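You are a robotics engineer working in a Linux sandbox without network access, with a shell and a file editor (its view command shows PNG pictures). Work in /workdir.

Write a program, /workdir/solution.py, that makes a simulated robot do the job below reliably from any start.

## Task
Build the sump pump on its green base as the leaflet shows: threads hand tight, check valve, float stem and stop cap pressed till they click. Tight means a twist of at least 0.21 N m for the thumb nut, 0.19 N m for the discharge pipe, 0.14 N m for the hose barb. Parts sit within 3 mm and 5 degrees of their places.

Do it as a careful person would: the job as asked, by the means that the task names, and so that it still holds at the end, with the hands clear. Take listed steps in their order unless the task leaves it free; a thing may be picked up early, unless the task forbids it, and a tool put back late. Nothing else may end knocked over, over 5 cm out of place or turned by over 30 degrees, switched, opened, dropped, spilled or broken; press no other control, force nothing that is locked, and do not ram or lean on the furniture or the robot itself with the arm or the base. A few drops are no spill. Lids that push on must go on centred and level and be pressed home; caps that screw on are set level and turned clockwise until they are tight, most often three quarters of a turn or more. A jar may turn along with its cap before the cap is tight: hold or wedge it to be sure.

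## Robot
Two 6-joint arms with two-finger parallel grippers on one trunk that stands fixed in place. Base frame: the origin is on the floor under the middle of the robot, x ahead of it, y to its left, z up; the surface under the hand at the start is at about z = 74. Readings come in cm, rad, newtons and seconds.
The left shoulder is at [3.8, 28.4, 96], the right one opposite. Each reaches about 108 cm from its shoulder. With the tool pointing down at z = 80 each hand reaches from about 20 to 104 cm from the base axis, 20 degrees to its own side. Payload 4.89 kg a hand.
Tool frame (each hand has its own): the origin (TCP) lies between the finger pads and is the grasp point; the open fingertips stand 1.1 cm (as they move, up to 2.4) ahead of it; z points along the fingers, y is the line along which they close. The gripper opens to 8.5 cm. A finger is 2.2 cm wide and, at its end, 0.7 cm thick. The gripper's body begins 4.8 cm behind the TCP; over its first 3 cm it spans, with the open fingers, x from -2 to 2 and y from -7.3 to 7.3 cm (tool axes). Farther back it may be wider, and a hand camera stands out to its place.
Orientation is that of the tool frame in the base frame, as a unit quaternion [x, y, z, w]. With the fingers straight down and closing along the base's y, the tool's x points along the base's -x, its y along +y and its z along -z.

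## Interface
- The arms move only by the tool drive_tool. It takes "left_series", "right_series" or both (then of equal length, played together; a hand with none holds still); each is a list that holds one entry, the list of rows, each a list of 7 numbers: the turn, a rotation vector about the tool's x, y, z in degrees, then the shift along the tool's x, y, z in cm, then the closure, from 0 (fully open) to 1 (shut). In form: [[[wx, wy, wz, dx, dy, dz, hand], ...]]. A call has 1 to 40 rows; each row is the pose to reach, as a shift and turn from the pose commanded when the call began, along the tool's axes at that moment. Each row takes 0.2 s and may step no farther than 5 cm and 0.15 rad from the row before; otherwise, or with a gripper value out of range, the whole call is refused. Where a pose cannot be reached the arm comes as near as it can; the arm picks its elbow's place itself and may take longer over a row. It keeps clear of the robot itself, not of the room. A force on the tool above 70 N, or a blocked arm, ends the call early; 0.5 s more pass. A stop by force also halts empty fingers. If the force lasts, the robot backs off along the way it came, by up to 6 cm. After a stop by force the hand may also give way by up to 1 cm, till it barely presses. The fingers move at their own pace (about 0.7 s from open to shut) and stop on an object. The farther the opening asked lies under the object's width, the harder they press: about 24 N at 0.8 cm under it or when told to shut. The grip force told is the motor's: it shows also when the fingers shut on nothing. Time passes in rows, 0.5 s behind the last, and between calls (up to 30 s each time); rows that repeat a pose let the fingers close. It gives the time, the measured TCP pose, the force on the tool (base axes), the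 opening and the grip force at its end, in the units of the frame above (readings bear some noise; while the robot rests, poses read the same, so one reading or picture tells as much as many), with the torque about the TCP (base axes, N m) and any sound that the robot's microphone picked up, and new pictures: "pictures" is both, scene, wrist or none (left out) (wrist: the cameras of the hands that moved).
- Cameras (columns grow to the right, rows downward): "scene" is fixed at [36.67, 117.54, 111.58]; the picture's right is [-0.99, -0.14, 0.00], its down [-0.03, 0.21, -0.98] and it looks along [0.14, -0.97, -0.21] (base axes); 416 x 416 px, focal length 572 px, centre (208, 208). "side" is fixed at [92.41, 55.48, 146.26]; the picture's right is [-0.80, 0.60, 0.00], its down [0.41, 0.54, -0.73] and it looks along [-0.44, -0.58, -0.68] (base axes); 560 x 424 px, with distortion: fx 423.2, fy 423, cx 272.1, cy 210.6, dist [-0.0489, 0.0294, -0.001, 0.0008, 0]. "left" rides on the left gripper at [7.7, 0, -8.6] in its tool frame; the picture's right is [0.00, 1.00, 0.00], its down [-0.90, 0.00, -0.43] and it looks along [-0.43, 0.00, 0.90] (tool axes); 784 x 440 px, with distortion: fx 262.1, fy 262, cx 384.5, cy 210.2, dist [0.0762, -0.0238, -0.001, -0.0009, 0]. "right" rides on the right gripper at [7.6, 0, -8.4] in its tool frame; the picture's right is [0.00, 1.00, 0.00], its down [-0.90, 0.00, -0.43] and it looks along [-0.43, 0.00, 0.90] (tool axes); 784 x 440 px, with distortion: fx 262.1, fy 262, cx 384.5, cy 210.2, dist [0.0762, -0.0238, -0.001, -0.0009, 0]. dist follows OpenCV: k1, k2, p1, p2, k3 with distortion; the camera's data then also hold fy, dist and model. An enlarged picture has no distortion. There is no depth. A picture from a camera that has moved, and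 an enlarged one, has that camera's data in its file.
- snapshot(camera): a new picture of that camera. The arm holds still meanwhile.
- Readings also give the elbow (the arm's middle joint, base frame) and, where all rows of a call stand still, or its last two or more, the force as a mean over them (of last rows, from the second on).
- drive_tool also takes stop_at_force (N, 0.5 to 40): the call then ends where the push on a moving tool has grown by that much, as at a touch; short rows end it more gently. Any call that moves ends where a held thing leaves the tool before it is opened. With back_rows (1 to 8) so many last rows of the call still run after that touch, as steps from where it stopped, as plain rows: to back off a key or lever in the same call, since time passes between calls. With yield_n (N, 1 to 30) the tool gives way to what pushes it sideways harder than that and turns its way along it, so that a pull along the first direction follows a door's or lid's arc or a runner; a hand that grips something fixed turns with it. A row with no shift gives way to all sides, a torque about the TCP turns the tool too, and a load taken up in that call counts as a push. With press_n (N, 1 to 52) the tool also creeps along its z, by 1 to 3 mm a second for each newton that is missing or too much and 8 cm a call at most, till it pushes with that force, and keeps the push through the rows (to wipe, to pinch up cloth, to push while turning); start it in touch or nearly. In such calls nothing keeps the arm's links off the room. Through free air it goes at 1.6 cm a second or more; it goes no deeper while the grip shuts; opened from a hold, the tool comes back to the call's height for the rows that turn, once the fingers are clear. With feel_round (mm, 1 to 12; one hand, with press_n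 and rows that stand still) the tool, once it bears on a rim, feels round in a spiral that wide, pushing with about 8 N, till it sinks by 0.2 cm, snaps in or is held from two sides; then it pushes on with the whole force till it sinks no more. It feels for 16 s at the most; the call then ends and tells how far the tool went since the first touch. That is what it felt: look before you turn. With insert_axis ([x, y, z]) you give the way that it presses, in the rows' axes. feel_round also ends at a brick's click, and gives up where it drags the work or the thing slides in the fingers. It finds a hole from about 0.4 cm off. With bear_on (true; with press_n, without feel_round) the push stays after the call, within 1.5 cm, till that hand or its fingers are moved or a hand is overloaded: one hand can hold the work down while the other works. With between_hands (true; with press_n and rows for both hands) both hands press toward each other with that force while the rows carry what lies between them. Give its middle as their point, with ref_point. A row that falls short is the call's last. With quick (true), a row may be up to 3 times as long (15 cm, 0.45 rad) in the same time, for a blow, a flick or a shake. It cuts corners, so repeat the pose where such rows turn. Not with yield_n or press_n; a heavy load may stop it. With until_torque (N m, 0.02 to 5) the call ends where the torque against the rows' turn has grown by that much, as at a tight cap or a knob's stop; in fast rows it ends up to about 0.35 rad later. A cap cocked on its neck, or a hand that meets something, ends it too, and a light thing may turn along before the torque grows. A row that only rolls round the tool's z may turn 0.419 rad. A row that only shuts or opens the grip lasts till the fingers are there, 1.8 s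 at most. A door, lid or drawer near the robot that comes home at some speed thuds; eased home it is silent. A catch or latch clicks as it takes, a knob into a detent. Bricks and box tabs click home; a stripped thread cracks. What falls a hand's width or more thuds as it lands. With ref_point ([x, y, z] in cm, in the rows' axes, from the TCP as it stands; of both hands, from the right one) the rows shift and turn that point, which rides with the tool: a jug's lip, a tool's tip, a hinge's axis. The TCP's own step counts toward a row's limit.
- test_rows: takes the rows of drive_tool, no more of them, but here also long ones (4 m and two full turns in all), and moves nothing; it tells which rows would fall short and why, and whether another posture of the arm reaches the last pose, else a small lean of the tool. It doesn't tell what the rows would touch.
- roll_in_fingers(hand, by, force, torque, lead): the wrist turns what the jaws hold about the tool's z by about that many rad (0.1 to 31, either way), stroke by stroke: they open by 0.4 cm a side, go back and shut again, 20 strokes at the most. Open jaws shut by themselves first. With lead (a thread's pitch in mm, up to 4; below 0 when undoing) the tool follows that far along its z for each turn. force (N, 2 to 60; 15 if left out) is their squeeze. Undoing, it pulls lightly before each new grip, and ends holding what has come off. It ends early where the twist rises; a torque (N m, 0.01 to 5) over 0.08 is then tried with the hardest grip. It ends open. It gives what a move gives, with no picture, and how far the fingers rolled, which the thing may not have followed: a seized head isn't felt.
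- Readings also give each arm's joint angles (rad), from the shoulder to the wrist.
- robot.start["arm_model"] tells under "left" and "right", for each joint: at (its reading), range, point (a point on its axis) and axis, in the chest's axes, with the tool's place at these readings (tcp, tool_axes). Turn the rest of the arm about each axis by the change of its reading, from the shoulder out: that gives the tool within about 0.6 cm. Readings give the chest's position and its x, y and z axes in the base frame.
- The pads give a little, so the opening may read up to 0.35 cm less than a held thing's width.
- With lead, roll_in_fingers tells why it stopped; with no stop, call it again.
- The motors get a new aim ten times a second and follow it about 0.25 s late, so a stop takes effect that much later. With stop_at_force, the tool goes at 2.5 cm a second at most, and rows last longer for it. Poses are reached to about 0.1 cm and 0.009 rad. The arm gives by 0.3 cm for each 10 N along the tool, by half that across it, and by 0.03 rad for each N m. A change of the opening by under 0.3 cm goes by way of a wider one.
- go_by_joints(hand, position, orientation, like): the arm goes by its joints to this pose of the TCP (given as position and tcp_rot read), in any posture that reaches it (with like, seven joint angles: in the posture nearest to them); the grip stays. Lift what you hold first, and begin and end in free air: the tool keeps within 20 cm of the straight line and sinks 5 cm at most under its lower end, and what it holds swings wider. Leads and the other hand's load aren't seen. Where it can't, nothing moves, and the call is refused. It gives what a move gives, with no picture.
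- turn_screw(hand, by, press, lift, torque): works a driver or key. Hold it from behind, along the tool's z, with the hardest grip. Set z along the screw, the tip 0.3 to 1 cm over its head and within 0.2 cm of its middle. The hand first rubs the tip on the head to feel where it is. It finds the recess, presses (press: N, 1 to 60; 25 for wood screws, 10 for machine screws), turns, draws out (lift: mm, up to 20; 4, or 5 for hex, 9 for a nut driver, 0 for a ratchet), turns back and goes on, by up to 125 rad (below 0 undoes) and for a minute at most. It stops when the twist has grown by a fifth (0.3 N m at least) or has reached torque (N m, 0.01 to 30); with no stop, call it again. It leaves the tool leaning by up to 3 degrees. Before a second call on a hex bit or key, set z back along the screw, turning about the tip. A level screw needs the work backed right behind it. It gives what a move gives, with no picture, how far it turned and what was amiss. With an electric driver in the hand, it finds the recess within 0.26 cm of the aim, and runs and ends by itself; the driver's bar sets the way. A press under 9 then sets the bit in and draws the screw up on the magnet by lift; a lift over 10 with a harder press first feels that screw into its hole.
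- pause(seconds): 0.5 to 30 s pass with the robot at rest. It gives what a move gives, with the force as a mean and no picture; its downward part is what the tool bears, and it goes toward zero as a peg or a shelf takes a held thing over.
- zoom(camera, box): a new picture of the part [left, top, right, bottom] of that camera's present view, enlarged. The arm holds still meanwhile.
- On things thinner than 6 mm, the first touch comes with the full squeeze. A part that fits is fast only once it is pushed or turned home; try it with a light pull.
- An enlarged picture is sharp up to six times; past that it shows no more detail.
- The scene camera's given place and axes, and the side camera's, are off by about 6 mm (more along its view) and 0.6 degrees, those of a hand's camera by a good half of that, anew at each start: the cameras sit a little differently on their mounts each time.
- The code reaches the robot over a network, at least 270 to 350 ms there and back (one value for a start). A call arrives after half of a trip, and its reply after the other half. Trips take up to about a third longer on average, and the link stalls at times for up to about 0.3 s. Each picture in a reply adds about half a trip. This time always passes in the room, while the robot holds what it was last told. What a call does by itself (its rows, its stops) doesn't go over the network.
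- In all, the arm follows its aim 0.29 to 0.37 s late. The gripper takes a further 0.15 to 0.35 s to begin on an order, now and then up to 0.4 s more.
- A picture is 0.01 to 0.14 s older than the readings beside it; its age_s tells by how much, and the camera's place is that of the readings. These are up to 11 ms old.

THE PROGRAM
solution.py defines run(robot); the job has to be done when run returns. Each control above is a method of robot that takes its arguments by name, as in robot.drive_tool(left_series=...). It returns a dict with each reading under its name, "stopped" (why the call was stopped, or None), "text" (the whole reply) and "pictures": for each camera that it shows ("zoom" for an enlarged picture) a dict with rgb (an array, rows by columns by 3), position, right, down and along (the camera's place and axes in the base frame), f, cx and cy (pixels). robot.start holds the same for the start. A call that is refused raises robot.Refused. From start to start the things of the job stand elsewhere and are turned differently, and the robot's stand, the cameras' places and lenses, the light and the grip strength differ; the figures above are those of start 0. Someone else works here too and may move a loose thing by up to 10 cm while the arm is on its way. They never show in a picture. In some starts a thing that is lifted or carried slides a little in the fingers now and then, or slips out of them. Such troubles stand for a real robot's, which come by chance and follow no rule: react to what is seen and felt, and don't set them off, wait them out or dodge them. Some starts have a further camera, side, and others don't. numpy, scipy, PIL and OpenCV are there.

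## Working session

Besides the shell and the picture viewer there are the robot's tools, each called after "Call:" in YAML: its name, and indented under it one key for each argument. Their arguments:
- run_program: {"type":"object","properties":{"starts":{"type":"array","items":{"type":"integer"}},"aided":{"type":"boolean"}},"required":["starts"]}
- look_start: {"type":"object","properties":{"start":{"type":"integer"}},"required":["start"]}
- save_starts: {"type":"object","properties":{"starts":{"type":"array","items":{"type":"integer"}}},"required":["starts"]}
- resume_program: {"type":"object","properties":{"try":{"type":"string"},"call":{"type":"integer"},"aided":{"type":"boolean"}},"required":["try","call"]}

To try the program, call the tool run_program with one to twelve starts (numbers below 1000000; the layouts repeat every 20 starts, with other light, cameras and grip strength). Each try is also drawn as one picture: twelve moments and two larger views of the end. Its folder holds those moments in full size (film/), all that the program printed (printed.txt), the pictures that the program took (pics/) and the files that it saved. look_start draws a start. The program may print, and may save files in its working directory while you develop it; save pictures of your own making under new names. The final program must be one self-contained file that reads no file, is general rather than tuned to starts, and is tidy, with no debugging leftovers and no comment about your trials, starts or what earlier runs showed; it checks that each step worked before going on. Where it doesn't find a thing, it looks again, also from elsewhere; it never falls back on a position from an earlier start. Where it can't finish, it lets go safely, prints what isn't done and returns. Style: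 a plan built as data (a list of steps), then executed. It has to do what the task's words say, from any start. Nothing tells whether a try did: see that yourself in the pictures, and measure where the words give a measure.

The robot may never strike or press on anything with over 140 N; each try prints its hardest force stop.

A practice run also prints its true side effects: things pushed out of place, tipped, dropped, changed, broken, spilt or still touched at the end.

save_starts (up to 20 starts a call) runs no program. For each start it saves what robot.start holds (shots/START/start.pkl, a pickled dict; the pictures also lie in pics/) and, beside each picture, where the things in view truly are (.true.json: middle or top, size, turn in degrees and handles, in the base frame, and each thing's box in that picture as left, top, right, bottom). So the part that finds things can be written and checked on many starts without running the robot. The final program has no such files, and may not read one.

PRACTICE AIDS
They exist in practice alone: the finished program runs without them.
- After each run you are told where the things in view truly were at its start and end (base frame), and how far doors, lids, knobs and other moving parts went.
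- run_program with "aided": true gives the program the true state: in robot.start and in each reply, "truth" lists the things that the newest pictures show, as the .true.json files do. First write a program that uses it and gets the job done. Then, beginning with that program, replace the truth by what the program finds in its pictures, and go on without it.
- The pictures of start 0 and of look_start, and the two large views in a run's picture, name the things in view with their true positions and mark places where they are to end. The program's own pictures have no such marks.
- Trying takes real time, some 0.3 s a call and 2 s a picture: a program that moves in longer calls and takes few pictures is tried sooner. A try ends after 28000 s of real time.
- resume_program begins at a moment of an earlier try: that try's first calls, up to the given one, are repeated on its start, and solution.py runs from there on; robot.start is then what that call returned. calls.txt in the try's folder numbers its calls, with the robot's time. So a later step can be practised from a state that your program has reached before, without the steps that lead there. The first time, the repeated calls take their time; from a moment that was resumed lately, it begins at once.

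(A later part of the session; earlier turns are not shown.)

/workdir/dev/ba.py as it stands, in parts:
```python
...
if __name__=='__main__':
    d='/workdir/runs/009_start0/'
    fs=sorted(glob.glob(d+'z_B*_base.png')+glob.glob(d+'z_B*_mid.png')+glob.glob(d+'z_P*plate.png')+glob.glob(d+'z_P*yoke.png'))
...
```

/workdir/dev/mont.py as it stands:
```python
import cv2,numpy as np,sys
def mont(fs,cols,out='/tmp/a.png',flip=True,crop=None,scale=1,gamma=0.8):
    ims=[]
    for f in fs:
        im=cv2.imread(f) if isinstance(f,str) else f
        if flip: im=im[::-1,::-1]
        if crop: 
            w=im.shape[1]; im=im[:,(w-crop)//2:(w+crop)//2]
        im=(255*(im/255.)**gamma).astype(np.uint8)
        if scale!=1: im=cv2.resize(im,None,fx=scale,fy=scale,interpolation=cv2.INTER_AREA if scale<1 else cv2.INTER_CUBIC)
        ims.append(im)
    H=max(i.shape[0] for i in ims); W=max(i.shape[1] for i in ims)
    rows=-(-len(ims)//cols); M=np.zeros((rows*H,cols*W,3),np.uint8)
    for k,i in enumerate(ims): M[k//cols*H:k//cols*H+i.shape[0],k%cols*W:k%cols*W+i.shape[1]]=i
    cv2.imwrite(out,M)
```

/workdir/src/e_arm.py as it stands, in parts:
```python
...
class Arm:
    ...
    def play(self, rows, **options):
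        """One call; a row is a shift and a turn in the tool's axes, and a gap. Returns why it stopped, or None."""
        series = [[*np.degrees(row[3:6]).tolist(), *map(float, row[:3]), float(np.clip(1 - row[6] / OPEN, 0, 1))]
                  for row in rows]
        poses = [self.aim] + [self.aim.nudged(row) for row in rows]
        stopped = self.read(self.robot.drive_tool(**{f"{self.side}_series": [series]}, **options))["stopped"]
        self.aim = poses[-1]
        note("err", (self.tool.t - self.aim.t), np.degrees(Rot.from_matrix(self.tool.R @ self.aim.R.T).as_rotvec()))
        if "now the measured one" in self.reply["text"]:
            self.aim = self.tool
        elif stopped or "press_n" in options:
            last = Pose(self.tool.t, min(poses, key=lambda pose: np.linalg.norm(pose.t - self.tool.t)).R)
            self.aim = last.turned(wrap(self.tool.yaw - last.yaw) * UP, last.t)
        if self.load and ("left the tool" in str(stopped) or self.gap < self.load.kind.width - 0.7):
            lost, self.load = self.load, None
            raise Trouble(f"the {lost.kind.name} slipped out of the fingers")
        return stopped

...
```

```bash
cd /workdir && cat > dev/pics.py <<'EOF'
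"""pics.py run calls(comma) [cols] [scale]"""
import sys, cv2, numpy as np, glob
run=glob.glob('/workdir/runs/'+sys.argv[1]+'*')[0]
ids=[]
for p in sys.argv[2].split(','):
    a=[int(x) for x in p.split('-')]; ids+=list(range(a[0],a[-1]+1))
cols=int(sys.argv[3]) if len(sys.argv)>3 else 3; sc=float(sys.argv[4]) if len(sys.argv)>4 else 0.6
ims=[]
for i in ids:
    f=glob.glob(f'{run}/pics/{i:03d}_*.png')
    if not f: continue
    im=np.ascontiguousarray(cv2.imread(f[0])[::-1,::-1]); im=cv2.resize(im,(int(784*sc),int(440*sc)),interpolation=cv2.INTER_AREA); cv2.putText(im,str(i),(5,25),0,0.8,(0,255,0),2); ims.append(im)
while len(ims)%cols: ims.append(ims[0]*0)
cv2.imwrite('/tmp/a.png',np.vstack([np.hstack(ims[i:i+cols]) for i in range(0,len(ims),cols)]))
EOF
sed -n 405,490p runs/029_start78/calls.txt | tr '\n' ';' | sed 's/drive_tool/d/g'; python3 dev/pics.py 029_start78 415-459 4 0.5
```

```text
405 934.1 s d;406 939.0 s d;407 940.5 s d;408 943.3 s d;409 944.7 s d;410 947.4 s d;411 949.2 s d;412 951.3 s d;413 953.1 s d;414 956.3 s d;415 958.3 s d;416 960.1 s d;417 961.9 s d;418 963.3 s d;419 965.2 s d;420 969.8 s d;421 971.5 s d;422 974.0 s d;423 978.3 s d;424 978.6 s zoom;425 980.4 s d;426 980.8 s zoom;427 985.4 s d;428 986.7 s d;429 988.7 s d;430 989.1 s zoom;431 996.3 s d;432 998.1 s d;433 999.9 s d;434 1003.5 s d;435 1003.9 s zoom;436 1007.6 s d;437 1008.0 s zoom;438 1013.0 s d;439 1013.3 s zoom;440 1018.4 s d;441 1018.7 s zoom;442 1024.3 s d;443 1024.6 s zoom;444 1029.6 s d;445 1029.9 s zoom;446 1034.8 s d;447 1035.2 s zoom;448 1041.3 s d;449 1046.7 s d;450 1048.1 s d;451 1048.4 s zoom;452 1051.4 s d;453 1051.8 s zoom;454 1054.4 s d;455 1055.8 s d;456 1057.8 s d;457 1058.2 s zoom;458 1065.3 s d;459 1065.6 s zoom;460 1067.9 s d;461 1069.4 s d;462 1070.7 s d;463 1072.1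 s d;464 1075.8 s d;465 1078.3 s d;466 1080.8 s d;467 1082.6 s d;468 1084.4 s d;469 1086.4 s d;470 1088.2 s d;471 1090.6 s d;472 1092.0 s d;473 1094.7 s d;474 1097.3 s d;475 1099.3 s d;476 1100.9 s d;477 1102.9 s d;478 1104.9 s d;479 1106.3 s d;480 1109.1 s d;481 1111.7 s d;482 1113.7 s d;483 1115.5 s d;484 1117.3 s d;485 1118.7 s d;486 1121.9 s d;487 1122.2 s zoom;488 1125.7 s d;489 1126.0 s zoom;490 1131.1 s d;
```

View /tmp/a.png

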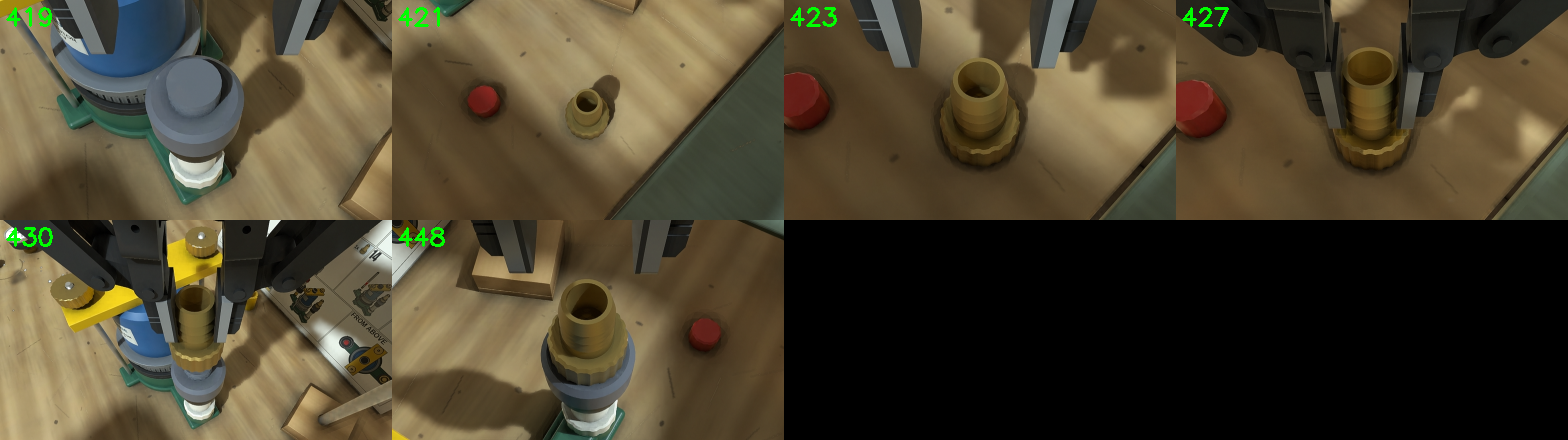

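```bash
cd /workdir && ls runs/029_start78/pics | grep png | sort -n | awk -F_ '$1>448 && $1<760{printf "%s ",$1}'; python3 dev/pics.py 029_start78 450-580 4 0.5
```

```text
473 475 479 484 486 488 491 493 495 497 501 503 507 509 538 540 543 545 547 549 551 553 555 557 559 561 565 567 569 571 573 575 578 581 583 585 588 590 592 594 596 598 600 602 604 606 608 611 613 615 617 619 621 624 626 630 659 661 663 665 667 669 671 673 675 680 709 711 713 715 718 720 722 724 726 728 730 732 735 737 739 741 743 745 749 752 754 756 758 
```

View /tmp/a.png

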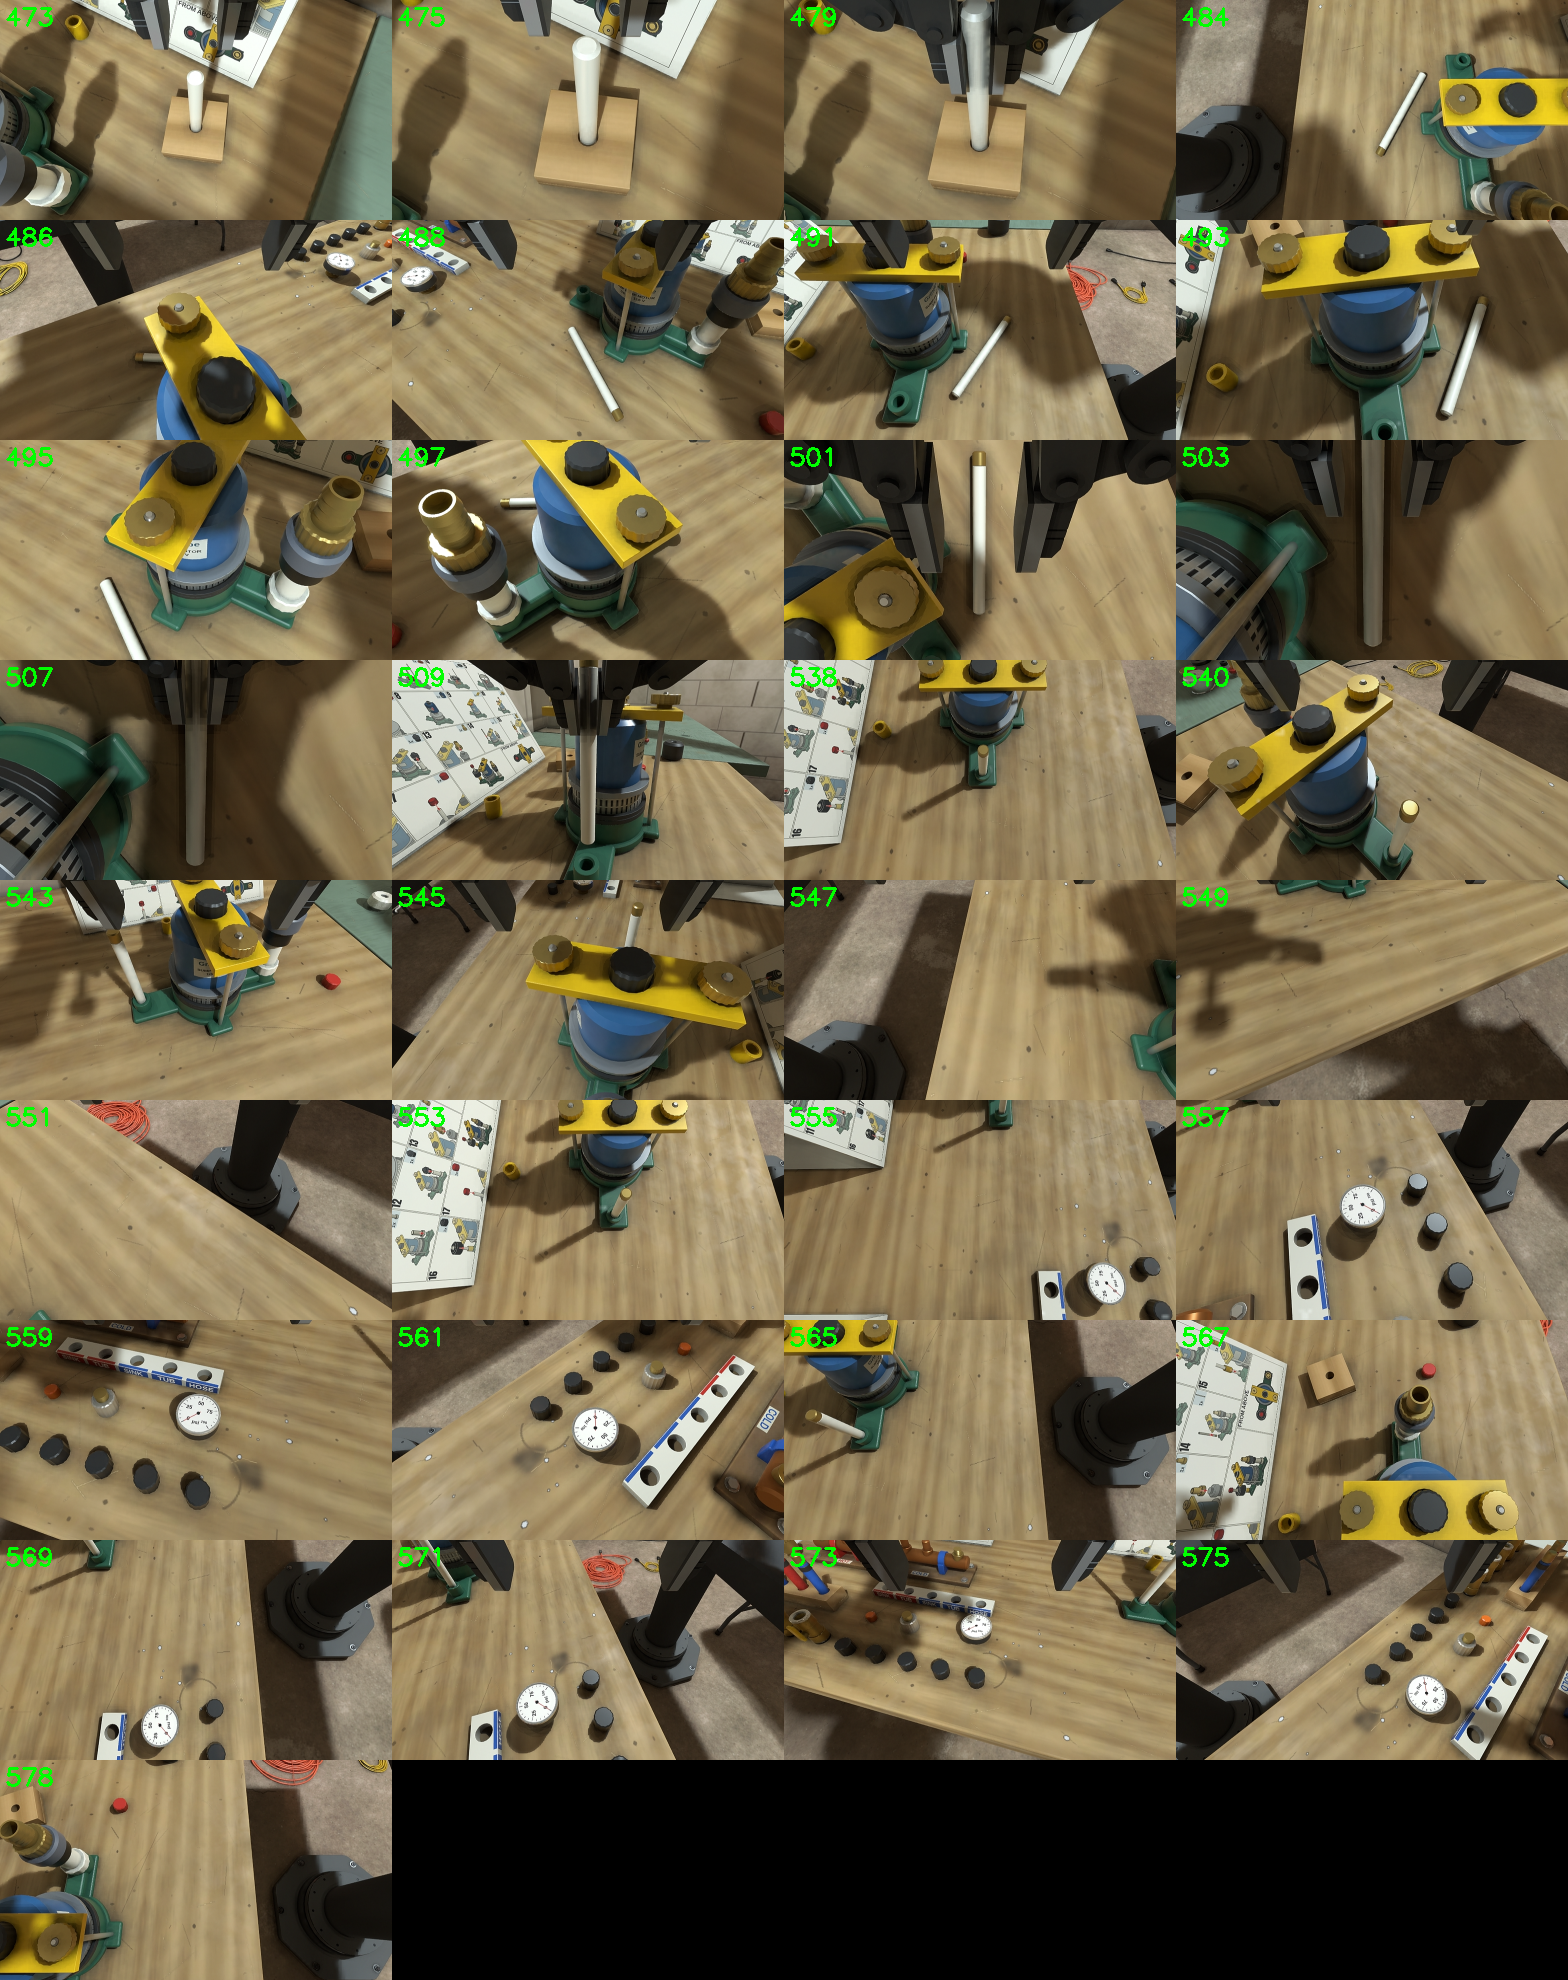

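```bash
cd /workdir && cat src/c_vision.py | sed -n 1,75p; cat dev/common.py; cat runs/029_start78/pics/486_zoom.json; cat dev/cases.py | head -40; cat dev/t_cases.py
```

```text
# ---------------------------------------------------------------------------------------------
# Vision
# ---------------------------------------------------------------------------------------------

class View:
    """A picture without distortion, and its camera as corrected for the error of the mount."""

    def __init__(self, pic, frame, mount):
        u, _, vt = np.linalg.svd(np.c_[pic["right"], pic["down"], pic["along"]])
        self.told = frame * Pose(pic["position"], u @ vt)
        self.camera = self.told.nudged(mount)
        self.K = np.array([[pic["f"], 0, pic["cx"]], [0, pic.get("fy", pic["f"]), pic["cy"]], [0, 0, 1]])
        self.rgb = cv2.undistort(pic["rgb"], self.K, np.array(pic["dist"])) if "dist" in pic else pic["rgb"]
        self.size = np.array(self.rgb.shape[1::-1])
        self.log = np.log(cv2.GaussianBlur(self.rgb.astype(np.float32), (0, 0), 0.7) + 15)
        self.blockers = []      # the hand that carries the camera
        self.wood = np.median(self.log[::8, ::8], axis=(0, 1))

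    def project(self, points, camera=None):
        p = (camera or self.camera).inv()(points) @ self.K.T
        return p[..., :2] / np.maximum(p[..., 2:], 1e-3)

    def inside(self, uv, margin=2):
        return ((uv > margin) & (uv < self.size - 1 - margin)).all(-1)

    def sample(self, uv):
        uv = uv.astype(np.float32)
        return cv2.remap(self.log, uv[..., 0], uv[..., 1], cv2.INTER_LINEAR, borderMode=cv2.BORDER_REPLICATE)

    def scale(self, point):
        """Pixels for each cm at that point."""
        return self.K[0, 0] / max(self.camera.inv()(point)[2], 1.0)

    def shows(self, points, blockers=()):
        """Which of the points lie in the picture and are not hidden."""
        seen = self.inside(self.project(points))
        rays = points - self.camera.t
        near = 1 - 0.12 / np.linalg.norm(rays, axis=1)
        for thing in [*self.blockers, *blockers]:
            seen &= thing.hit(self.camera.t, rays) > near
        return seen

    def from_above(self, corner, shape, z, cell):
        """The picture laid flat on the level z: rows run along x from corner, columns along y."""
        axes = np.array([[0, cell, corner[0]], [cell, 0, corner[1]], [0, 0, z]]) - np.outer(self.camera.t, UP)
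        return cv2.warpPerspective(self.log, self.K @ self.camera.R.T @ axes, shape[::-1],
                                   flags=cv2.INTER_LINEAR | cv2.WARP_INVERSE_MAP, borderMode=cv2.BORDER_REPLICATE)


class Trace:
    """The visible edges of a model in one view, each with the picture's contrast across it."""

    def __init__(self, view, kind, pose, blockers, reach):
        self.view = view
        self.scale = view.scale(pose(UP * kind.height / 2))
        eye = pose.inv()(view.camera.t)
        pieces = [piece for body in kind.bodies for piece in body.edges(eye, 5 / self.scale)]
        points, along = (np.vstack(column) for column in zip(*pieces))
        own = view.shows(pose(points), [Thing(kind, pose)])
        points, along = points[own], along[own]
        seen = view.shows(pose(points), blockers) if len(points) else np.zeros(0, bool)
        self.points, along = points[seen], along[seen]
        self.uv = view.project(pose(self.points))
        tangent = unit(view.project(pose(self.points + 0.01 * along)) - self.uv)
        self.normal = tangent @ [[0, 1], [-1, 0]]
        self.reach = int(reach * self.scale) + 3
        self.contrast = np.zeros((len(self.points), 2 * self.reach + 1))
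        if len(self.points):
            across = self.uv[:, None] + np.arange(-self.reach - 1, self.reach + 2)[:, None] * self.normal[:, None]
            a, b, c = (view.sample(across + s * tangent[:, None]) for s in (-2, 0, 2))
            mean = (a + b + c) / 3
            self.contrast = np.maximum(np.linalg.norm(mean[:, 2:] - mean[:, :-2], axis=-1) / 2
                                       - np.linalg.norm(a - c, axis=-1)[:, 1:-1] / 4, 0)

    def offsets(self, pose, camera=None):
import pickle,glob,sys,time
sys.path.insert(0,'/workdir/dev')
from tr import truth,start
from mont import mont
exec(''.join(open(f).read() for f in sorted(glob.glob('/workdir/src/*.py'))))
exec(open('/workdir/dev/debug.py').read())
KINDS=[s.kind for s in PLAN]
def toview(d,mount=None,gap=8.5,frame=Pose()):
    t,R=d['told']; K=d['K']
    rgb=d['rgb'] if 'rgb' in d else cv2.imdecode(np.frombuffer(d['png'],np.uint8),1)
    v=View(dict(right=R[:,0],down=R[:,1],along=R[:,2],position=t,f=K[0,0],fy=K[1,1],cx=K[0,2],cy=K[1,2],rgb=rgb),frame,d.get('mount',np.zeros(6)) if mount is None else mount)
    v.blockers=[Thing(hand(d.get('gap',gap)),v.told*Pose(*d['eye']).inv())]
    v.side=d['side']; v.id=0; v.wood=d.get('wood',v.wood)
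    return v
def draw(view,kind,pose,blockers=(),im=None,col=(255,0,255)):
    im=np.ascontiguousarray(view.rgb[...,::-1]) if im is None else im
    t=Trace(view,kind,pose,blockers,0.1)
    for u in t.uv: cv2.circle(im,tuple(np.rint(u*8).astype(int)),6,col,-1,cv2.LINE_AA,3)
    return im
def dbg(run): return pickle.load(open(glob.glob(f'/workdir/runs/{run}*/dbg.pkl')[0],'rb'))
{"position": [74.67, 2.25, 103.25], "right": [-0.4797, -0.8775, 0.0044], "down": [-0.6708, 0.3699, 0.6427], "along": [-0.5656, 0.3054, -0.7661], "f": 424.1, "cx": 388.1, "cy": 275.3, "age_s": 0.028}"""collects examined events"""
import re,glob,pickle,numpy as np
C=[]
for f in sorted(glob.glob('/workdir/runs/02[3-9]*/printed.txt')+glob.glob('/workdir/runs/03*/printed.txt')):
    run=f.split('/')[-2]; z=[]; k=0; seen=set()
    for l in open(f):
        m=re.match(r'== step (\d+)',l)
        if m: k=int(m[1])
        m=re.search(r'zoom v(\d+)',l)
        if m: z.append(int(m[1]))
        m=re.match(r'\s+examined ([a-z ]+?) \[(.*?)\] ([\d.]+) \[(.*?)\] ([\d.]+)',l)
        if m:
            spot=np.array(m[2].split(),float)
            C.append(dict(run=run,step=k,kind=m[1],spot=spot,score=float(m[3]),mid=np.array(m[4].split(),float),tilt=float(m[5]),views=z[-3:]))
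pickle.dump(C,open('/workdir/dev/cases.pkl','wb'))
if __name__=='__main__':
    for i,c in enumerate(C):
        if c['score']>0.33 or c['run'][:3]!='026': print(i,c['run'],c['step'],c['kind'],c['spot'].round(),c['score'],c['mid'],round(c['tilt']))
    print(len(C))
"""t_cases.py ids [v]"""
exec(open('/workdir/dev/common.py').read())
cv2.setNumThreads(1)
if 'v' not in sys.argv: note=lambda *a:None
C=pickle.load(open('/workdir/dev/cases.pkl','rb')); ims=[]; S=200
ids=[]
for p in sys.argv[1].split(','):
    a=[int(x) for x in p.split('-')]; ids+=list(range(a[0],a[-1]+1))
for n in ids:
    c=C[n]; D=dbg(c['run']); k=kind_named(c['kind']); job=thaw(None,D['states'][c['step']]); site=job.site
    same=[t for t in site.loose if t.kind is k]
    site.loose=[t for t in site.loose if not (t.kind is k and (k is not NUT or t is min(same,key=lambda t:np.linalg.norm(t.pose.t-site.place_of(PLAN[c['step']]).t))) or np.linalg.norm(t.middle-c['spot'])<1.5)]
    vs=[toview(D['views'][i],frame=Pose()) for i in c['views']]; t0=time.time()
    s,p=stray_at(vs,k,c['spot'],site)
    print(n,c['run'],k.name,'was',c['score'],round(c['tilt']),'now',round(s,2),round(np.degrees(p.pose.tilt)),(p.middle-(0,0,job.bench)),'d',np.linalg.norm(p.middle-(0,0,job.bench)-c['mid']).round(2),round(time.time()-t0),'s')
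    for v in vs:
        mid=p.middle; uv=v.project(mid); h=int(np.clip(v.scale(mid)*(max(k.radius,k.height/2)*1.4+0.3),5,600))
        im=cv2.resize(cv2.getRectSubPix(np.ascontiguousarray(v.rgb[...,::-1]),(2*h,2*h),tuple(map(float,uv))),(S,S),interpolation=cv2.INTER_CUBIC)
        for u in Trace(v,k,p.pose,[],0.1).uv: cv2.circle(im,tuple(np.rint(((u-uv)*S/2/h+S/2-.5)*8).astype(int)),6,(255,255,0),-1,cv2.LINE_AA,3)
        ims.append(im[::-1,::-1].copy())
mont(ims,6,out=[a for a in sys.argv+['/tmp/a.png'] if a.endswith('png')][0],flip=False,scale=1)
```

```bash
cd /workdir && cat src/f_site.py; cat src/b_kit.py
```

```text
# ---------------------------------------------------------------------------------------------
# What stands where, and how the hands get at it
# ---------------------------------------------------------------------------------------------

SPREAD = 1.3        # how much wider than a part the fingers open to take it
LOOSE = 0.8         # how much wider they open to let it go
SQUEEZE = 1.2       # how much narrower they are asked to shut
LIMB = 6.0          # radius of the wrist and the forearm
FLATTEST = 1.1      # the greatest angle between the fingers and the vertical


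def grip(kind, turn=0.0, lean=0.0, along=0.0):
    """A pose of the tool that holds a part, in the frame of the part."""
    pads = upright((0, 0, 0), turn) * Pose((along, kind.aside, kind.tips + 0.6 + 0.6 * abs(np.sin(lean))))
    return pads * tipped(lean) * Pose((0, 0, tip_lead(kind.width) - 0.6), DOWN)


def turns_of(kind):
    return np.arange(0, 2 * np.pi, np.pi if kind is YOKE else np.pi / 12)


class Site:
    """The bench with all that is known to be on it."""

    def __init__(self, base):
        self.base = base
        self.bench = base.pose.t[2]
        self.edge = 0.0             # the x at which the bench begins
        self.fixtures = []          # things that stay as they are
        self.loose = []             # the parts that are not yet in their places
        self.built = []             # the parts in their places
        self.failed = []            # poses of the tool at which something went wrong

    @property
    def things(self):
        return [self.base, *self.fixtures, *self.built, *self.loose]

    def missing(self):
        """The kinds of the parts whose whereabouts are not known."""
        known = Counter(part.kind for part in self.built + self.loose)
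        return list((Counter(step.kind for step in PLAN if step.entry) - known).elements())

    def add(self, part, views):
        """Takes note of a loose part that the views show, and of the block if it is the stem that stands in it."""
        lift = part.points[:, 2].min() - self.bench - (part.kind.rests_at if part.pose.tilt < 0.1 else 0)
        part.pose = part.pose.shifted(-UP * lift * (abs(lift) < 0.3))
        self.loose.append(part)
        if part.kind is STEM and part.pose.tilt < 0.1 and abs(lift) < 0.3:
            self.fixtures.append(block_in(views, part))

    def is_new(self, part):
        """Whether this is something other than the parts that are known. In the pump, parts lie inside one another."""
        known = self.loose + [t for t in self.built if t.kind.colour == part.kind.colour]
        return all(np.linalg.norm(part.middle - t.middle) > 0.9 for t in known)

    def bears(self, part):
        """Whether the part rests on the bench or on something that is known."""
        lift = part.points[:, 2].min() - self.bench
        return lift > -0.25 and (lift < 0.3 + part.kind.rests_at or clearance(part.points, self.hoops(), 1) < 0.7)

    def may_lie_at(self, spot):
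        """Whether a part can be there: on the pump, or on the bench round it."""
        x, y, z = spot - self.base.pose.t
        return spot[0] > self.edge - 1 and x < (32 if z < 2.5 else 13) and -44 < y < 40

    def around(self, place, reach, but=None):
        """The things near a place."""
        return [t for t in self.things
                if t is not but and np.linalg.norm((t.middle - place)[:2]) < reach + t.kind.radius]

    def hoops(self, but=None):
        """The hoops of all things, and of the other work on both sides of the kit."""
        sides = [straight_hoop(self.base.pose((0, y + np.sign(y) * d, 8 + d)), (0, np.sign(y), 0))
                 for y in (37, -42) for d in range(8)]
        return np.vstack([t.hoops for t in self.things if t is not but] + sides)

    def place_of(self, step):
        return self.base.pose * Pose(step.at)

    def in_the_way(self, step):
        """The hoops of all but what lies right under the fingers at the place of this step."""
        place, hoops = self.place_of(step).t, self.hoops()
        if step.how == "aside":
            return hoops
        off = np.linalg.norm(hoops[:, :2] - place[:2], axis=1)
        under = (off < 8) & (hoops[:, 2] < place[2] + step.kind.tips + step.early + 1)
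        return hoops[(off > 1) & ~under]

    def room(self, arm, tool, gap, hoops):
        """How far the hand and the arm at that pose stay from the hoops and from the bench."""
        points, limbs = hand(gap, camera=True).points, arm.limbs_at(tool)
        lowest = min(tool(points[points[:, 2] < -2])[:, 2].min(), limbs[:, 2].min() - LIMB)
        return min(clearance(tool(points), hoops, 2.5), clearance(limbs, hoops, LIMB + 2.5) - LIMB, lowest - self.bench)

    def strain(self, arm, tool, gap, hoops, rise):
        """How ill a pose suits: for its slant, and for nearness to things and to the ends of the arm's range."""
        slant, roll = np.pi - tool.tilt, abs(arm.roll(tool))
        slack = min(arm.slack(tool.shifted(rise * UP)), arm.leeway(tool))
        if slant > FLATTEST or roll > 2.85 or slack < 0:
            return np.inf
        room = self.room(arm, tool, gap, hoops)
        failures = sum(np.linalg.norm(tool.t - pose.t) < 3 and tool.angle_to(pose) < 0.5 for pose in self.failed)
        return np.inf if room < 0.25 else (
            (2.5 - room) ** 2 + 40 * max(0.7 - room, 0) + 0.03 * max(15 - slack, 0) + 20 * max(1.5 - slack, 0)
            + 0.1 * roll + 100 * max(roll - 2.6, 0) + 5 * slant + 4 * slant ** 2 + 6 * failures)

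    def ways_to_take(self, arm, part, lean, along):
        """For each turn of such a grip: its strain, the grip, and the grip kept off the bench."""
        kind, hoops, ways = part.kind, self.hoops(but=part), []
        floor = part.points[:, 2].min() + 0.15
        hoops[hoops[:, 2] < floor, 2] -= 1.5
        for hold in (grip(kind, turn, lean, along) for turn in turns_of(kind)):
            tool = part.pose * hold
            tips = tool([(x, y * kind.width / 2, tip_lead(kind.width)) for x in (-1.1, 1.1) for y in (-1.3, 1.3)])
            tool = tool.shifted(UP * max(floor - tips[:, 2].min(), 0))
            if abs(tool.R[2, 1]) < (0.15 if 0.8 < part.pose.tilt < 2.4 else 0.6):
                strain = self.strain(arm, tool, kind.width + SPREAD, hoops, 2.5) + 10 * abs(tool.R[2, 1])
                ways.append((strain, hold, part.pose.inv() * tool))
        return [way for way in ways if way[0] < np.inf]

    def ways_to_leave(self, arm, step, lean, along):
        """For each turn of such a grip: its strain and the pose of the tool at the place of the step.

        A part that is laid on its side had better point at the robot, from where it is easiest to right.
        """
        kind, hoops = step.kind, self.in_the_way(step)
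        rest = tipped(step.tilt) * Pose(-UP * kind.height / 2)
        rest = rest.shifted(-UP * rest(kind.points)[:, 2].min())
        hold = rest * grip(kind, 0, lean, along)
        tools = [self.place_of(step) * upright((0, 0, 0), turn) * hold for turn in turns_of(kind)]
        rise = step.entry - step.at[2] - step.early + 1.2
        strains = [self.strain(arm, tool.shifted(step.early * UP), kind.width + LOOSE, hoops, rise) for tool in tools]
        strains += 3 * np.sin(step.tilt) * np.cos(turns_of(kind))
        if step.how == "screw":
            strains = [max(strains[j - k] for k in range(7)) if arm.roll(tool) > -1.2 else np.inf
                       for j, tool in enumerate(tools)]
        return [way for way in zip(strains, tools) if way[0] < np.inf]

    def detours(self, part):
        """Steps that put the part down on a free patch of the bench: upright, or else on its side."""
        kind, hoops = part.kind, self.hoops(but=part)
        spots = np.mgrid[-22:15:2, -28:31:2, 0:1].reshape(3, -1).T
        places = self.base.pose(spots)
        free = abs(cdist(places[:, :2], hoops[:, :2]) - hoops[:, 3]).min(1) - np.hypot(kind.radius, kind.height / 2)
        merit = np.minimum(free, 6) - 0.1 * np.linalg.norm(places - part.middle, axis=1)
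        merit[(free < 0.5) | (places[:, 0] < max(self.edge + 6, 39))] = -np.inf
        tilts = [] if kind is STEM else [0]
        if part.pose.tilt > 1 and kind.radius < 4.5:
            tilts += [np.pi / 2, -np.pi / 2]
        steps = []
        while len(steps) < 5 * len(tilts) and merit.max() > -np.inf:
            best = spots[np.argmax(merit)]
            steps += [Step("aside", kind, tuple(best), tilt=tilt) for tilt in tilts]
            merit[np.linalg.norm(spots - best, axis=1) < 9] = -np.inf
        return steps

    def choose(self, arms, part, steps):
        """The arm, its grip on the part, the step or detour that it makes, and the pose in which the part ends."""
        kind, best, least = part.kind, None, np.inf
        leans, alongs = sorted(0.2 * np.arange(-15, 16), key=abs), (0, -4.5, 4.5) if kind is YOKE else (0,)
        for goal, lean, along, arm in product(steps + self.detours(part), leans, alongs, arms):
            across = max(-arm.sign * part.pose.t[1], 0)
            extra = 0.02 * across + 0.5 * max(across - 12, 0) + 0.3 * arms.index(arm) + abs(along)
            if goal.how == "aside":
                extra += 10 if not goal.tilt else 25 if part.pose.tilt > 2.2 else 70
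            elif along or abs(lean) > (0 if goal.how == "screw" else kind.tips / 8):
                continue
            slants = abs(part.pose.tilt - abs(lean)), abs(wrap(goal.tilt + lean))
            if max(slants) > FLATTEST or extra + sum(5 * slant + 4 * slant ** 2 for slant in slants) > least:
                continue
            takes = self.ways_to_take(arm, part, lean, along)
            leaves = self.ways_to_leave(arm, goal, lean, along) if takes else []
            for (taken, ideal, hold), (left, tool) in product(takes, leaves):
                cost = extra + taken + left + 0.15 * abs(arm.roll(part.pose * hold) - arm.roll(tool))
                if cost < least:
                    best, least = (arm, hold, goal, tool * ideal.inv()), cost
        note("choose", kind.name, *([best[0].side, round(least, 2), best[2].how, best[2].at, round(best[2].tilt, 1), "take", np.degrees((part.pose * best[1]).yaw).round(), "leave", np.degrees((best[3] * best[1]).yaw).round(), "slants", round(np.pi - (part.pose * best[1]).tilt, 2), round(np.pi - (best[3] * best[1]).tilt, 2), "slack", best[0].slack(part.pose * best[1]).round(1), best[0].slack(best[3] * best[1]).round(1), "room", self.room(best[0], part.pose * best[1], kind.width + SPREAD, self.hoops(but=part)), self.room(best[0], best[3].shifted(best[2].early * UP) * best[1], kind.width + LOOSE, self.in_the_way(best[2]))] if best else []))
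        return best

    def next_move(self, arms, step, part):
        """The part and how to move it; if no hand can get at it, a loose neighbour and how to put that aside."""
        def hindrance(other):
            without = copy(self)
            without.loose = [t for t in self.loose if t is not other]
            return not without.choose(arms, part, [step]), np.linalg.norm(other.middle - part.middle)

        if way := self.choose(arms, part, [step]):
            return part, *way
        for other in sorted((t for t in self.around(part.middle, 10, but=part) if t in self.loose), key=hindrance):
            if way := self.choose(arms, other, []):
                return other, *way
        raise Trouble(f"no hand can get at the {part.kind.name}")

    def holding(self, arm, step, roll):
        """The pose of the tool that holds the part in its place, with the last joint at that turn."""
        tool = self.place_of(step) * grip(step.kind)
        return tool.turned((roll - arm.roll(tool)) * UP, tool.t)

    def sweep(self, arm, step, near):
        """The turns of the last joint between which the hand can roll about the part; the range next to near."""
        rolls, hoops, gap = np.linspace(-2.8, 2.8, 57), self.in_the_way(step), step.kind.width + LOOSE
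        room = np.array([self.room(arm, self.holding(arm, step, roll), gap, hoops) for roll in rolls])
        clear = room > min(0.7, room.max() - 0.1)
        ranges = np.cumsum(~clear)[clear]
        note("sweep", rolls[clear][ranges == ranges[np.argmin(abs(rolls[clear] - near))]][[0, -1]], room[::4])
        return rolls[clear][ranges == ranges[np.argmin(abs(rolls[clear] - near))]][[0, -1]]

    def side_grip(self, arm, part):
        """A pose from which the hand holds a standing part low down and from the side, or None."""
        hoops = self.hoops()
        hoops = hoops[np.linalg.norm(hoops[:, :2] - part.pose.t[:2], axis=1) > 1]
        tools = [part.pose * grip(replace(part.kind, tips=part.kind.tips - 1), turn, -1.05)
                 for turn in np.radians(range(0, 360, 5))]
        strains = [max(self.strain(arm, tool.nudged([0, 0, -back, 0, 0, 0]), part.kind.width + SPREAD, hoops, 0)
                       for back in (0, 5)) + 4 * tool.R[0, 2] ** 2 for tool in tools]
        note("side grip", min(strains), tools[np.argmin(strains)].R[:, 2], self.room(arm, tools[np.argmin(strains)], part.kind.width + SPREAD, hoops))
        return tools[np.argmin(strains)] if min(strains) < np.inf else None

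    def low_road(self, arm, *goals):
        """Poses that take the load up, over and to above the last goal, no higher than the things on the way ask."""
        outline, hoops = arm.outline, self.hoops()
        poses, heights = [arm.aim], []
        for goal in goals:
            poses += arm.path(poses[-1], goal, 2.0)
        for pose in poses:
            low = pose.shifted(UP * (self.bench + 4 - pose(outline)[:, 2].min()))
            rise = max(headroom(low(outline), hoops, 2.0), headroom(arm.limbs_at(low), hoops, LIMB + 2))
            heights.append(low.t[2] + rise)
        heights[0], heights[-1] = max(heights[0], arm.aim.t[2] + 1), max(heights[-1], goals[-1].t[2])
        heights = maximum_filter(heights, 3)
        heights = np.minimum(np.maximum.accumulate(heights), np.maximum.accumulate(heights[::-1])[::-1])
        return [pose.shifted(UP * (height - pose.t[2])) for pose, height in zip(poses, heights)]

    def road(self, arm, goal):
        """The straight way for the load, or one round the front of the pump if that keeps it lower."""
        straight = self.low_road(arm, goal)
        halfway = straight[len(straight) // 2]
        side = np.sign(arm.aim.t[1] - self.base.pose.t[1])
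        corners = [Pose(self.base.pose((-15, y * side, 10)), halfway.R) for y in (13, -13)]
        roads = straight, self.low_road(arm, *corners, goal), self.low_road(arm, corners[1], goal)
        heights = [np.array([pose(arm.load.pose.t)[2] for pose in road]) - self.bench for road in roads]
        return roads[np.argmin([((height / 8) ** 2 + 0.3).sum() for height in heights])]


# ---------------------------------------------------------------------------------------------
# The kit and the plan
# ---------------------------------------------------------------------------------------------

@dataclass(eq=False)
class Kind:
    """A kind of part. Heights count from its foot."""
    name: str
    bodies: list
    rings: list = ()    # (radius, height) of the rims that show best from above
    patch: tuple = ()   # (radius, height) of a circle on which its colour shows
    colour: str = ""
    width: float = 0    # between the fingers
    tips: float = 0     # height of the fingertips when it is gripped
    aside: float = 0    # how far from its axis it is gripped
    rests_at: float = 0  # height of its foot over the bench
    two_way: bool = False  # both of its ends are alike

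    def __post_init__(self):
        self.hoops = np.unique([hoop for body in self.bodies for hoop in body.hoops()], axis=0)
        self.height = self.hoops[:, 2].max()
        self.radius = (np.hypot(*self.hoops[:, :2].T) + self.hoops[:, 3]).max()
        self.points = np.vstack([circle(*hoop, 0.9)[0] if hoop[3] else hoop[:3] for hoop in self.hoops])

    @cached_property
    def rests(self):
        """The ways in which it can lie on a level: poses with its middle over the origin."""
        poses = [tipped(tilt) * Pose(-UP * self.height / 2) for tilt in np.radians(range(181))]
        poses = [pose.shifted(-UP * pose(self.points)[:, 2].min()) for pose in poses]
        depths = -np.array([pose(self.points.mean(0))[2] for pose in poses])
        return [poses[k] for k in np.flatnonzero(depths == maximum_filter(depths, 9))]


@dataclass(eq=False)
class Thing:
    kind: Kind
    pose: Pose

    @property
    def points(self):
        return self.pose(self.kind.points)

    @property
    def hoops(self):
        if self.pose.tilt > 0.1:
            return np.pad(self.points, ((0, 0), (0, 1)))
        return np.c_[self.pose(self.kind.hoops[:, :3]), self.kind.hoops[:, 3]]

    @property
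    def middle(self):
        return self.pose(UP * self.kind.height / 2)

    def hit(self, eye, rays):
        """For each ray the least t at which eye + t * ray meets the thing."""
        return np.min([body.hit(self.pose.inv()(eye), rays @ self.pose.R) for body in self.kind.bodies], axis=0)


@dataclass(eq=False)
class Step:
    """One thing to do with one part. Places are those of its foot, in the frame of the base."""
    how: str                # set, click or screw bring the part; face and tighten turn it in its place
    kind: Kind
    at: tuple
    entry: float = 0        # height of its foot when it first meets the work
    hold: Kind = None       # the part that the other hand holds meanwhile
    early: float = 0        # how far above its place the fingers have to let it go
    catch: float = 0        # how far above its place its thread or its catch begins
    pitch: float = 0        # of its thread
    torque: float = 0       # N m that count as tight
    turns: float = 0        # so many turns only, where it is to be tightened later
    tilt: float = 0         # of a part that is put aside on the bench


def turned(*outline):
    return [Lathe(outline)]


ROD_X, ROD_TOP, SOCKET_Y, BOSS_Y = 6.0, 18.5, 9.8, -9.8
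BASE = Kind("green base", [
    Lathe([(0, 0), (5.2, 0), (5.2, 4.2), (4.2, 4.2), (4.0, 4.0), (4.0, 1.4), (0.4, 1.4), (0.4, 2.87),
           (0.27, 3.0), (0, 3.0)]),
    Lathe([(0, 1.0), (1.2, 1.0), (1.2, 3.4), (0.78, 3.4), (0.64, 3.26), (0.64, 1.4), (0, 1.4)], (0, SOCKET_Y)),
    Lathe([(0, 1.0), (1.9, 1.0), (1.9, 3.35), (1.2, 3.35), (1.2, 4.56), (0, 4.56)], (0, BOSS_Y)),
    *[Lathe([(0, 1.0), (0.3, 1.0), (0.3, 18.35), (0.15, ROD_TOP), (0, ROD_TOP)], (x, 0)) for x in (-ROD_X, ROD_X)],
], [(5.2, 4.2), (4.1, 4.1)], (4.7, 4.2), "green")
LEAFLET = Kind("leaflet", [Slab((0, -22, 0), (0, 22, 30))], colour="pale")
BUSH = Kind("thrust bush", turned((0.45, 0), (1.6, 0), (1.6, 0.8), (0.56, 0.8), (0.45, 0.69)),
            [(1.6, 0.8), (0.5, 0.8)], (1.1, 0.8), "brass", 3.2, 0.2, two_way=True)
IMPELLER = Kind("impeller", turned((0, 0), (3.4, 0), (3.4, 0.35), (1.0, 0.35), (1.0, 2.4), (0.5, 2.4),
                                   (0.5, 8.33), (0.32, 8.5), (0, 8.5)),
                [(3.4, 0.35)], (2.3, 0.7), "orange", 1.0, 4.6)
INLET = Kind("inlet plate", turned((1.7, 0), (3.95, 0), (3.95, 0.6), (5.2, 0.6), (5.2, 1.8), (4.82, 1.8),
                                   (4.64, 1.62), (4.64, 1.2), (2.2, 1.2), (2.2, 2.5), (1.7, 2.5)),
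             [(5.2, 1.8), (1.7, 2.5)], (3.6, 1.2), "black", 4.4, 1.45)
SCREEN = Kind("intake screen", turned((4.2, 0), (4.6, 0), (4.6, 2.78), (4.2, 2.78)),
              [(4.6, 2.8), (4.2, 2.8)], (4.4, 2.8), "pale", 0.4, 1.75, aside=4.4, two_way=True)
PLATE = Kind("seal plate", turned((0.55, 0), (4.15, 0), (4.15, 0.65), (5.2, 0.65), (5.2, 1.3), (2.0, 1.3),
                                  (2.0, 2.56), (1.84, 2.7), (1.4, 2.7), (1.24, 2.56), (1.24, 1.5), (0.55, 1.5)),
             [(5.2, 1.3), (1.3, 2.65)], (3.8, 1.3), "grey", 4.0, 1.55)
SEAL = Kind("shaft seal", turned((0.54, 0), (1.2, 0), (1.2, 1.2), (0.65, 1.2), (0.54, 1.1)),
            [(1.2, 1.2), (0.57, 1.2)], (0.9, 1.2), "red", 2.4, 0.5, two_way=True)
MOTOR = Kind("pump motor", turned((0, 0), (4.2, 0), (4.2, 7.0), (3.7, 7.5), (1.6, 7.5), (1.6, 9.8), (1.4, 10),
                                  (0, 10)),
             [(4.2, 7.0), (1.55, 9.9)], (3.2, 7.5), "blue", 3.2, 7.8)
YOKE = Kind("pump yoke", [Slab((-7.5, -2.4, 0), (7.5, 2.4, 1), [(-ROD_X, 0, 0.42), (0, 0, 1.69), (ROD_X, 0, 0.42)])],
            [(1.69, 1.0)], (2.1, 1.0), "yellow", 4.8, 0.2, two_way=True)
NUT = Kind("thumb nut", turned((0.34, 0), (0.78, 0), (0.78, 0.5), (1.47, 0.5), (1.47, 1.49), (0.34, 1.49)),
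           [(1.47, 1.5), (0.32, 1.5)], (0.95, 1.5), "brass", 3.0, 0.35)
PIPE = Kind("discharge pipe", turned((0, 0), (1.87, 0), (1.87, 1.65), (1.74, 1.8), (1.34, 1.8), (1.34, 8.3),
                                     (1.14, 8.5), (0, 8.5)),
            [(1.3, 8.35)], (0.7, 8.5), "white", 2.7, 6.0)
VALVE = Kind("check valve", turned((0, 0), (1.86, 0), (1.86, 2.2), (2.0, 2.2), (2.29, 2.5), (2.29, 4.5), (2.0, 4.8),
                                   (1.2, 4.8), (1.2, 6), (0, 6)),
             [(2.3, 4.5), (1.2, 6.0)], (0.7, 6.0), "grey", 4.6, 2.5)
BARB = Kind("hose barb", turned((0, 0), (1.79, 0), (1.79, 1.62), (1.65, 1.78), (1.12, 1.78), (1.12, 4.2),
                                (0.98, 5), (0.78, 5), (0.78, 2), (0, 2)),
            [(0.8, 5.0), (1.79, 1.65)], (0.95, 4.5), "brass", 2.2, 2.3)
BLOCK = Kind("block of the float stem", [Slab((-3.3, -3.3, 0), (3.3, 3.3, 3.0))])
STEM = Kind("float stem", turned((0, 0), (0.57, 0), (0.6, 1.0), (0.6, 14.85), (0.45, 15), (0, 15)),
            [(0.57, 14.9)], (0.25, 14.7), "white", 1.2, 10.5, rests_at=0.8)
SPACER = Kind("float spacer", turned((0.66, 0), (1.07, 0), (1.07, 2.98), (0.76, 2.98), (0.66, 2.88)),
              [(1.1, 3.0), (0.7, 3.0)], (0.92, 3.0), "yellow", 2.2, 1.9, two_way=True)
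FLOAT = Kind("float", turned((0.68, 0), (2.1, 0), (2.7, 0.6), (2.7, 4.4), (2.1, 5), (0.9, 5), (0.68, 4.8)),
             [(2.7, 4.4), (0.72, 4.85)], (2.4, 4.7), "black", 5.4, 3.4, two_way=True)
CAP = Kind("stop cap", turned((0, 1.1), (0.66, 1.1), (0.66, 0), (1.19, 0), (1.19, 1.5), (1.03, 1.62), (0, 1.62)),
           [(1.17, 1.52)], (0.45, 1.6), "red", 2.4, 0.3)

# The yoke rocks on the motor, so the first nut only runs down to it until the second one is on.
# The valve can turn on the pipe, so the other hand holds it while the barb is tightened.
PLAN = [
    Step("set", BUSH, (0, 0, 1.4), entry=3.0),
    Step("set", IMPELLER, (0, 0, 2.2), entry=4.2),
    Step("set", INLET, (0, 0, 3.6), entry=4.2),
    Step("set", SCREEN, (0, 0, 4.8), entry=5.4),
    Step("set", PLATE, (0, 0, 7.0), entry=10.7),
    Step("set", SEAL, (0, 0, 8.3), entry=10.7, early=1.0),
    Step("set", MOTOR, (0, 0, 8.3), entry=10.7),
    Step("face", MOTOR, (0, 0, 8.3)),
    Step("set", YOKE, (0, 0, 15.8), entry=ROD_TOP),
    Step("screw", NUT, (-ROD_X, 0, 16.8), entry=ROD_TOP, catch=0.57, pitch=0.1, torque=0.21, turns=5.2),
    Step("screw", NUT, (ROD_X, 0, 16.8), entry=ROD_TOP, catch=0.57, pitch=0.1, torque=0.21),
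    Step("tighten", NUT, (-ROD_X, 0, 16.8), pitch=0.1, torque=0.21),
    Step("screw", PIPE, (0, BOSS_Y, 3.43), entry=4.56, catch=0.6, pitch=0.2, torque=0.19),
    Step("click", VALVE, (0, BOSS_Y, 9.93), entry=11.93, catch=0.6),
    Step("screw", BARB, (0, BOSS_Y, 14.73), entry=15.93, catch=0.6, pitch=0.2, torque=0.14, turns=2.7),
    Step("tighten", BARB, (0, BOSS_Y, 14.73), hold=VALVE, pitch=0.2, torque=0.14),
    Step("click", STEM, (0, SOCKET_Y, 1.4), entry=3.4, catch=0.6),
    Step("set", SPACER, (0, SOCKET_Y, 3.4), entry=16.4, early=4.5),
    Step("set", FLOAT, (0, SOCKET_Y, 6.4), entry=16.4, early=0.3),
    Step("click", CAP, (0, SOCKET_Y, 15.3), entry=16.4, catch=0.6),
]
```

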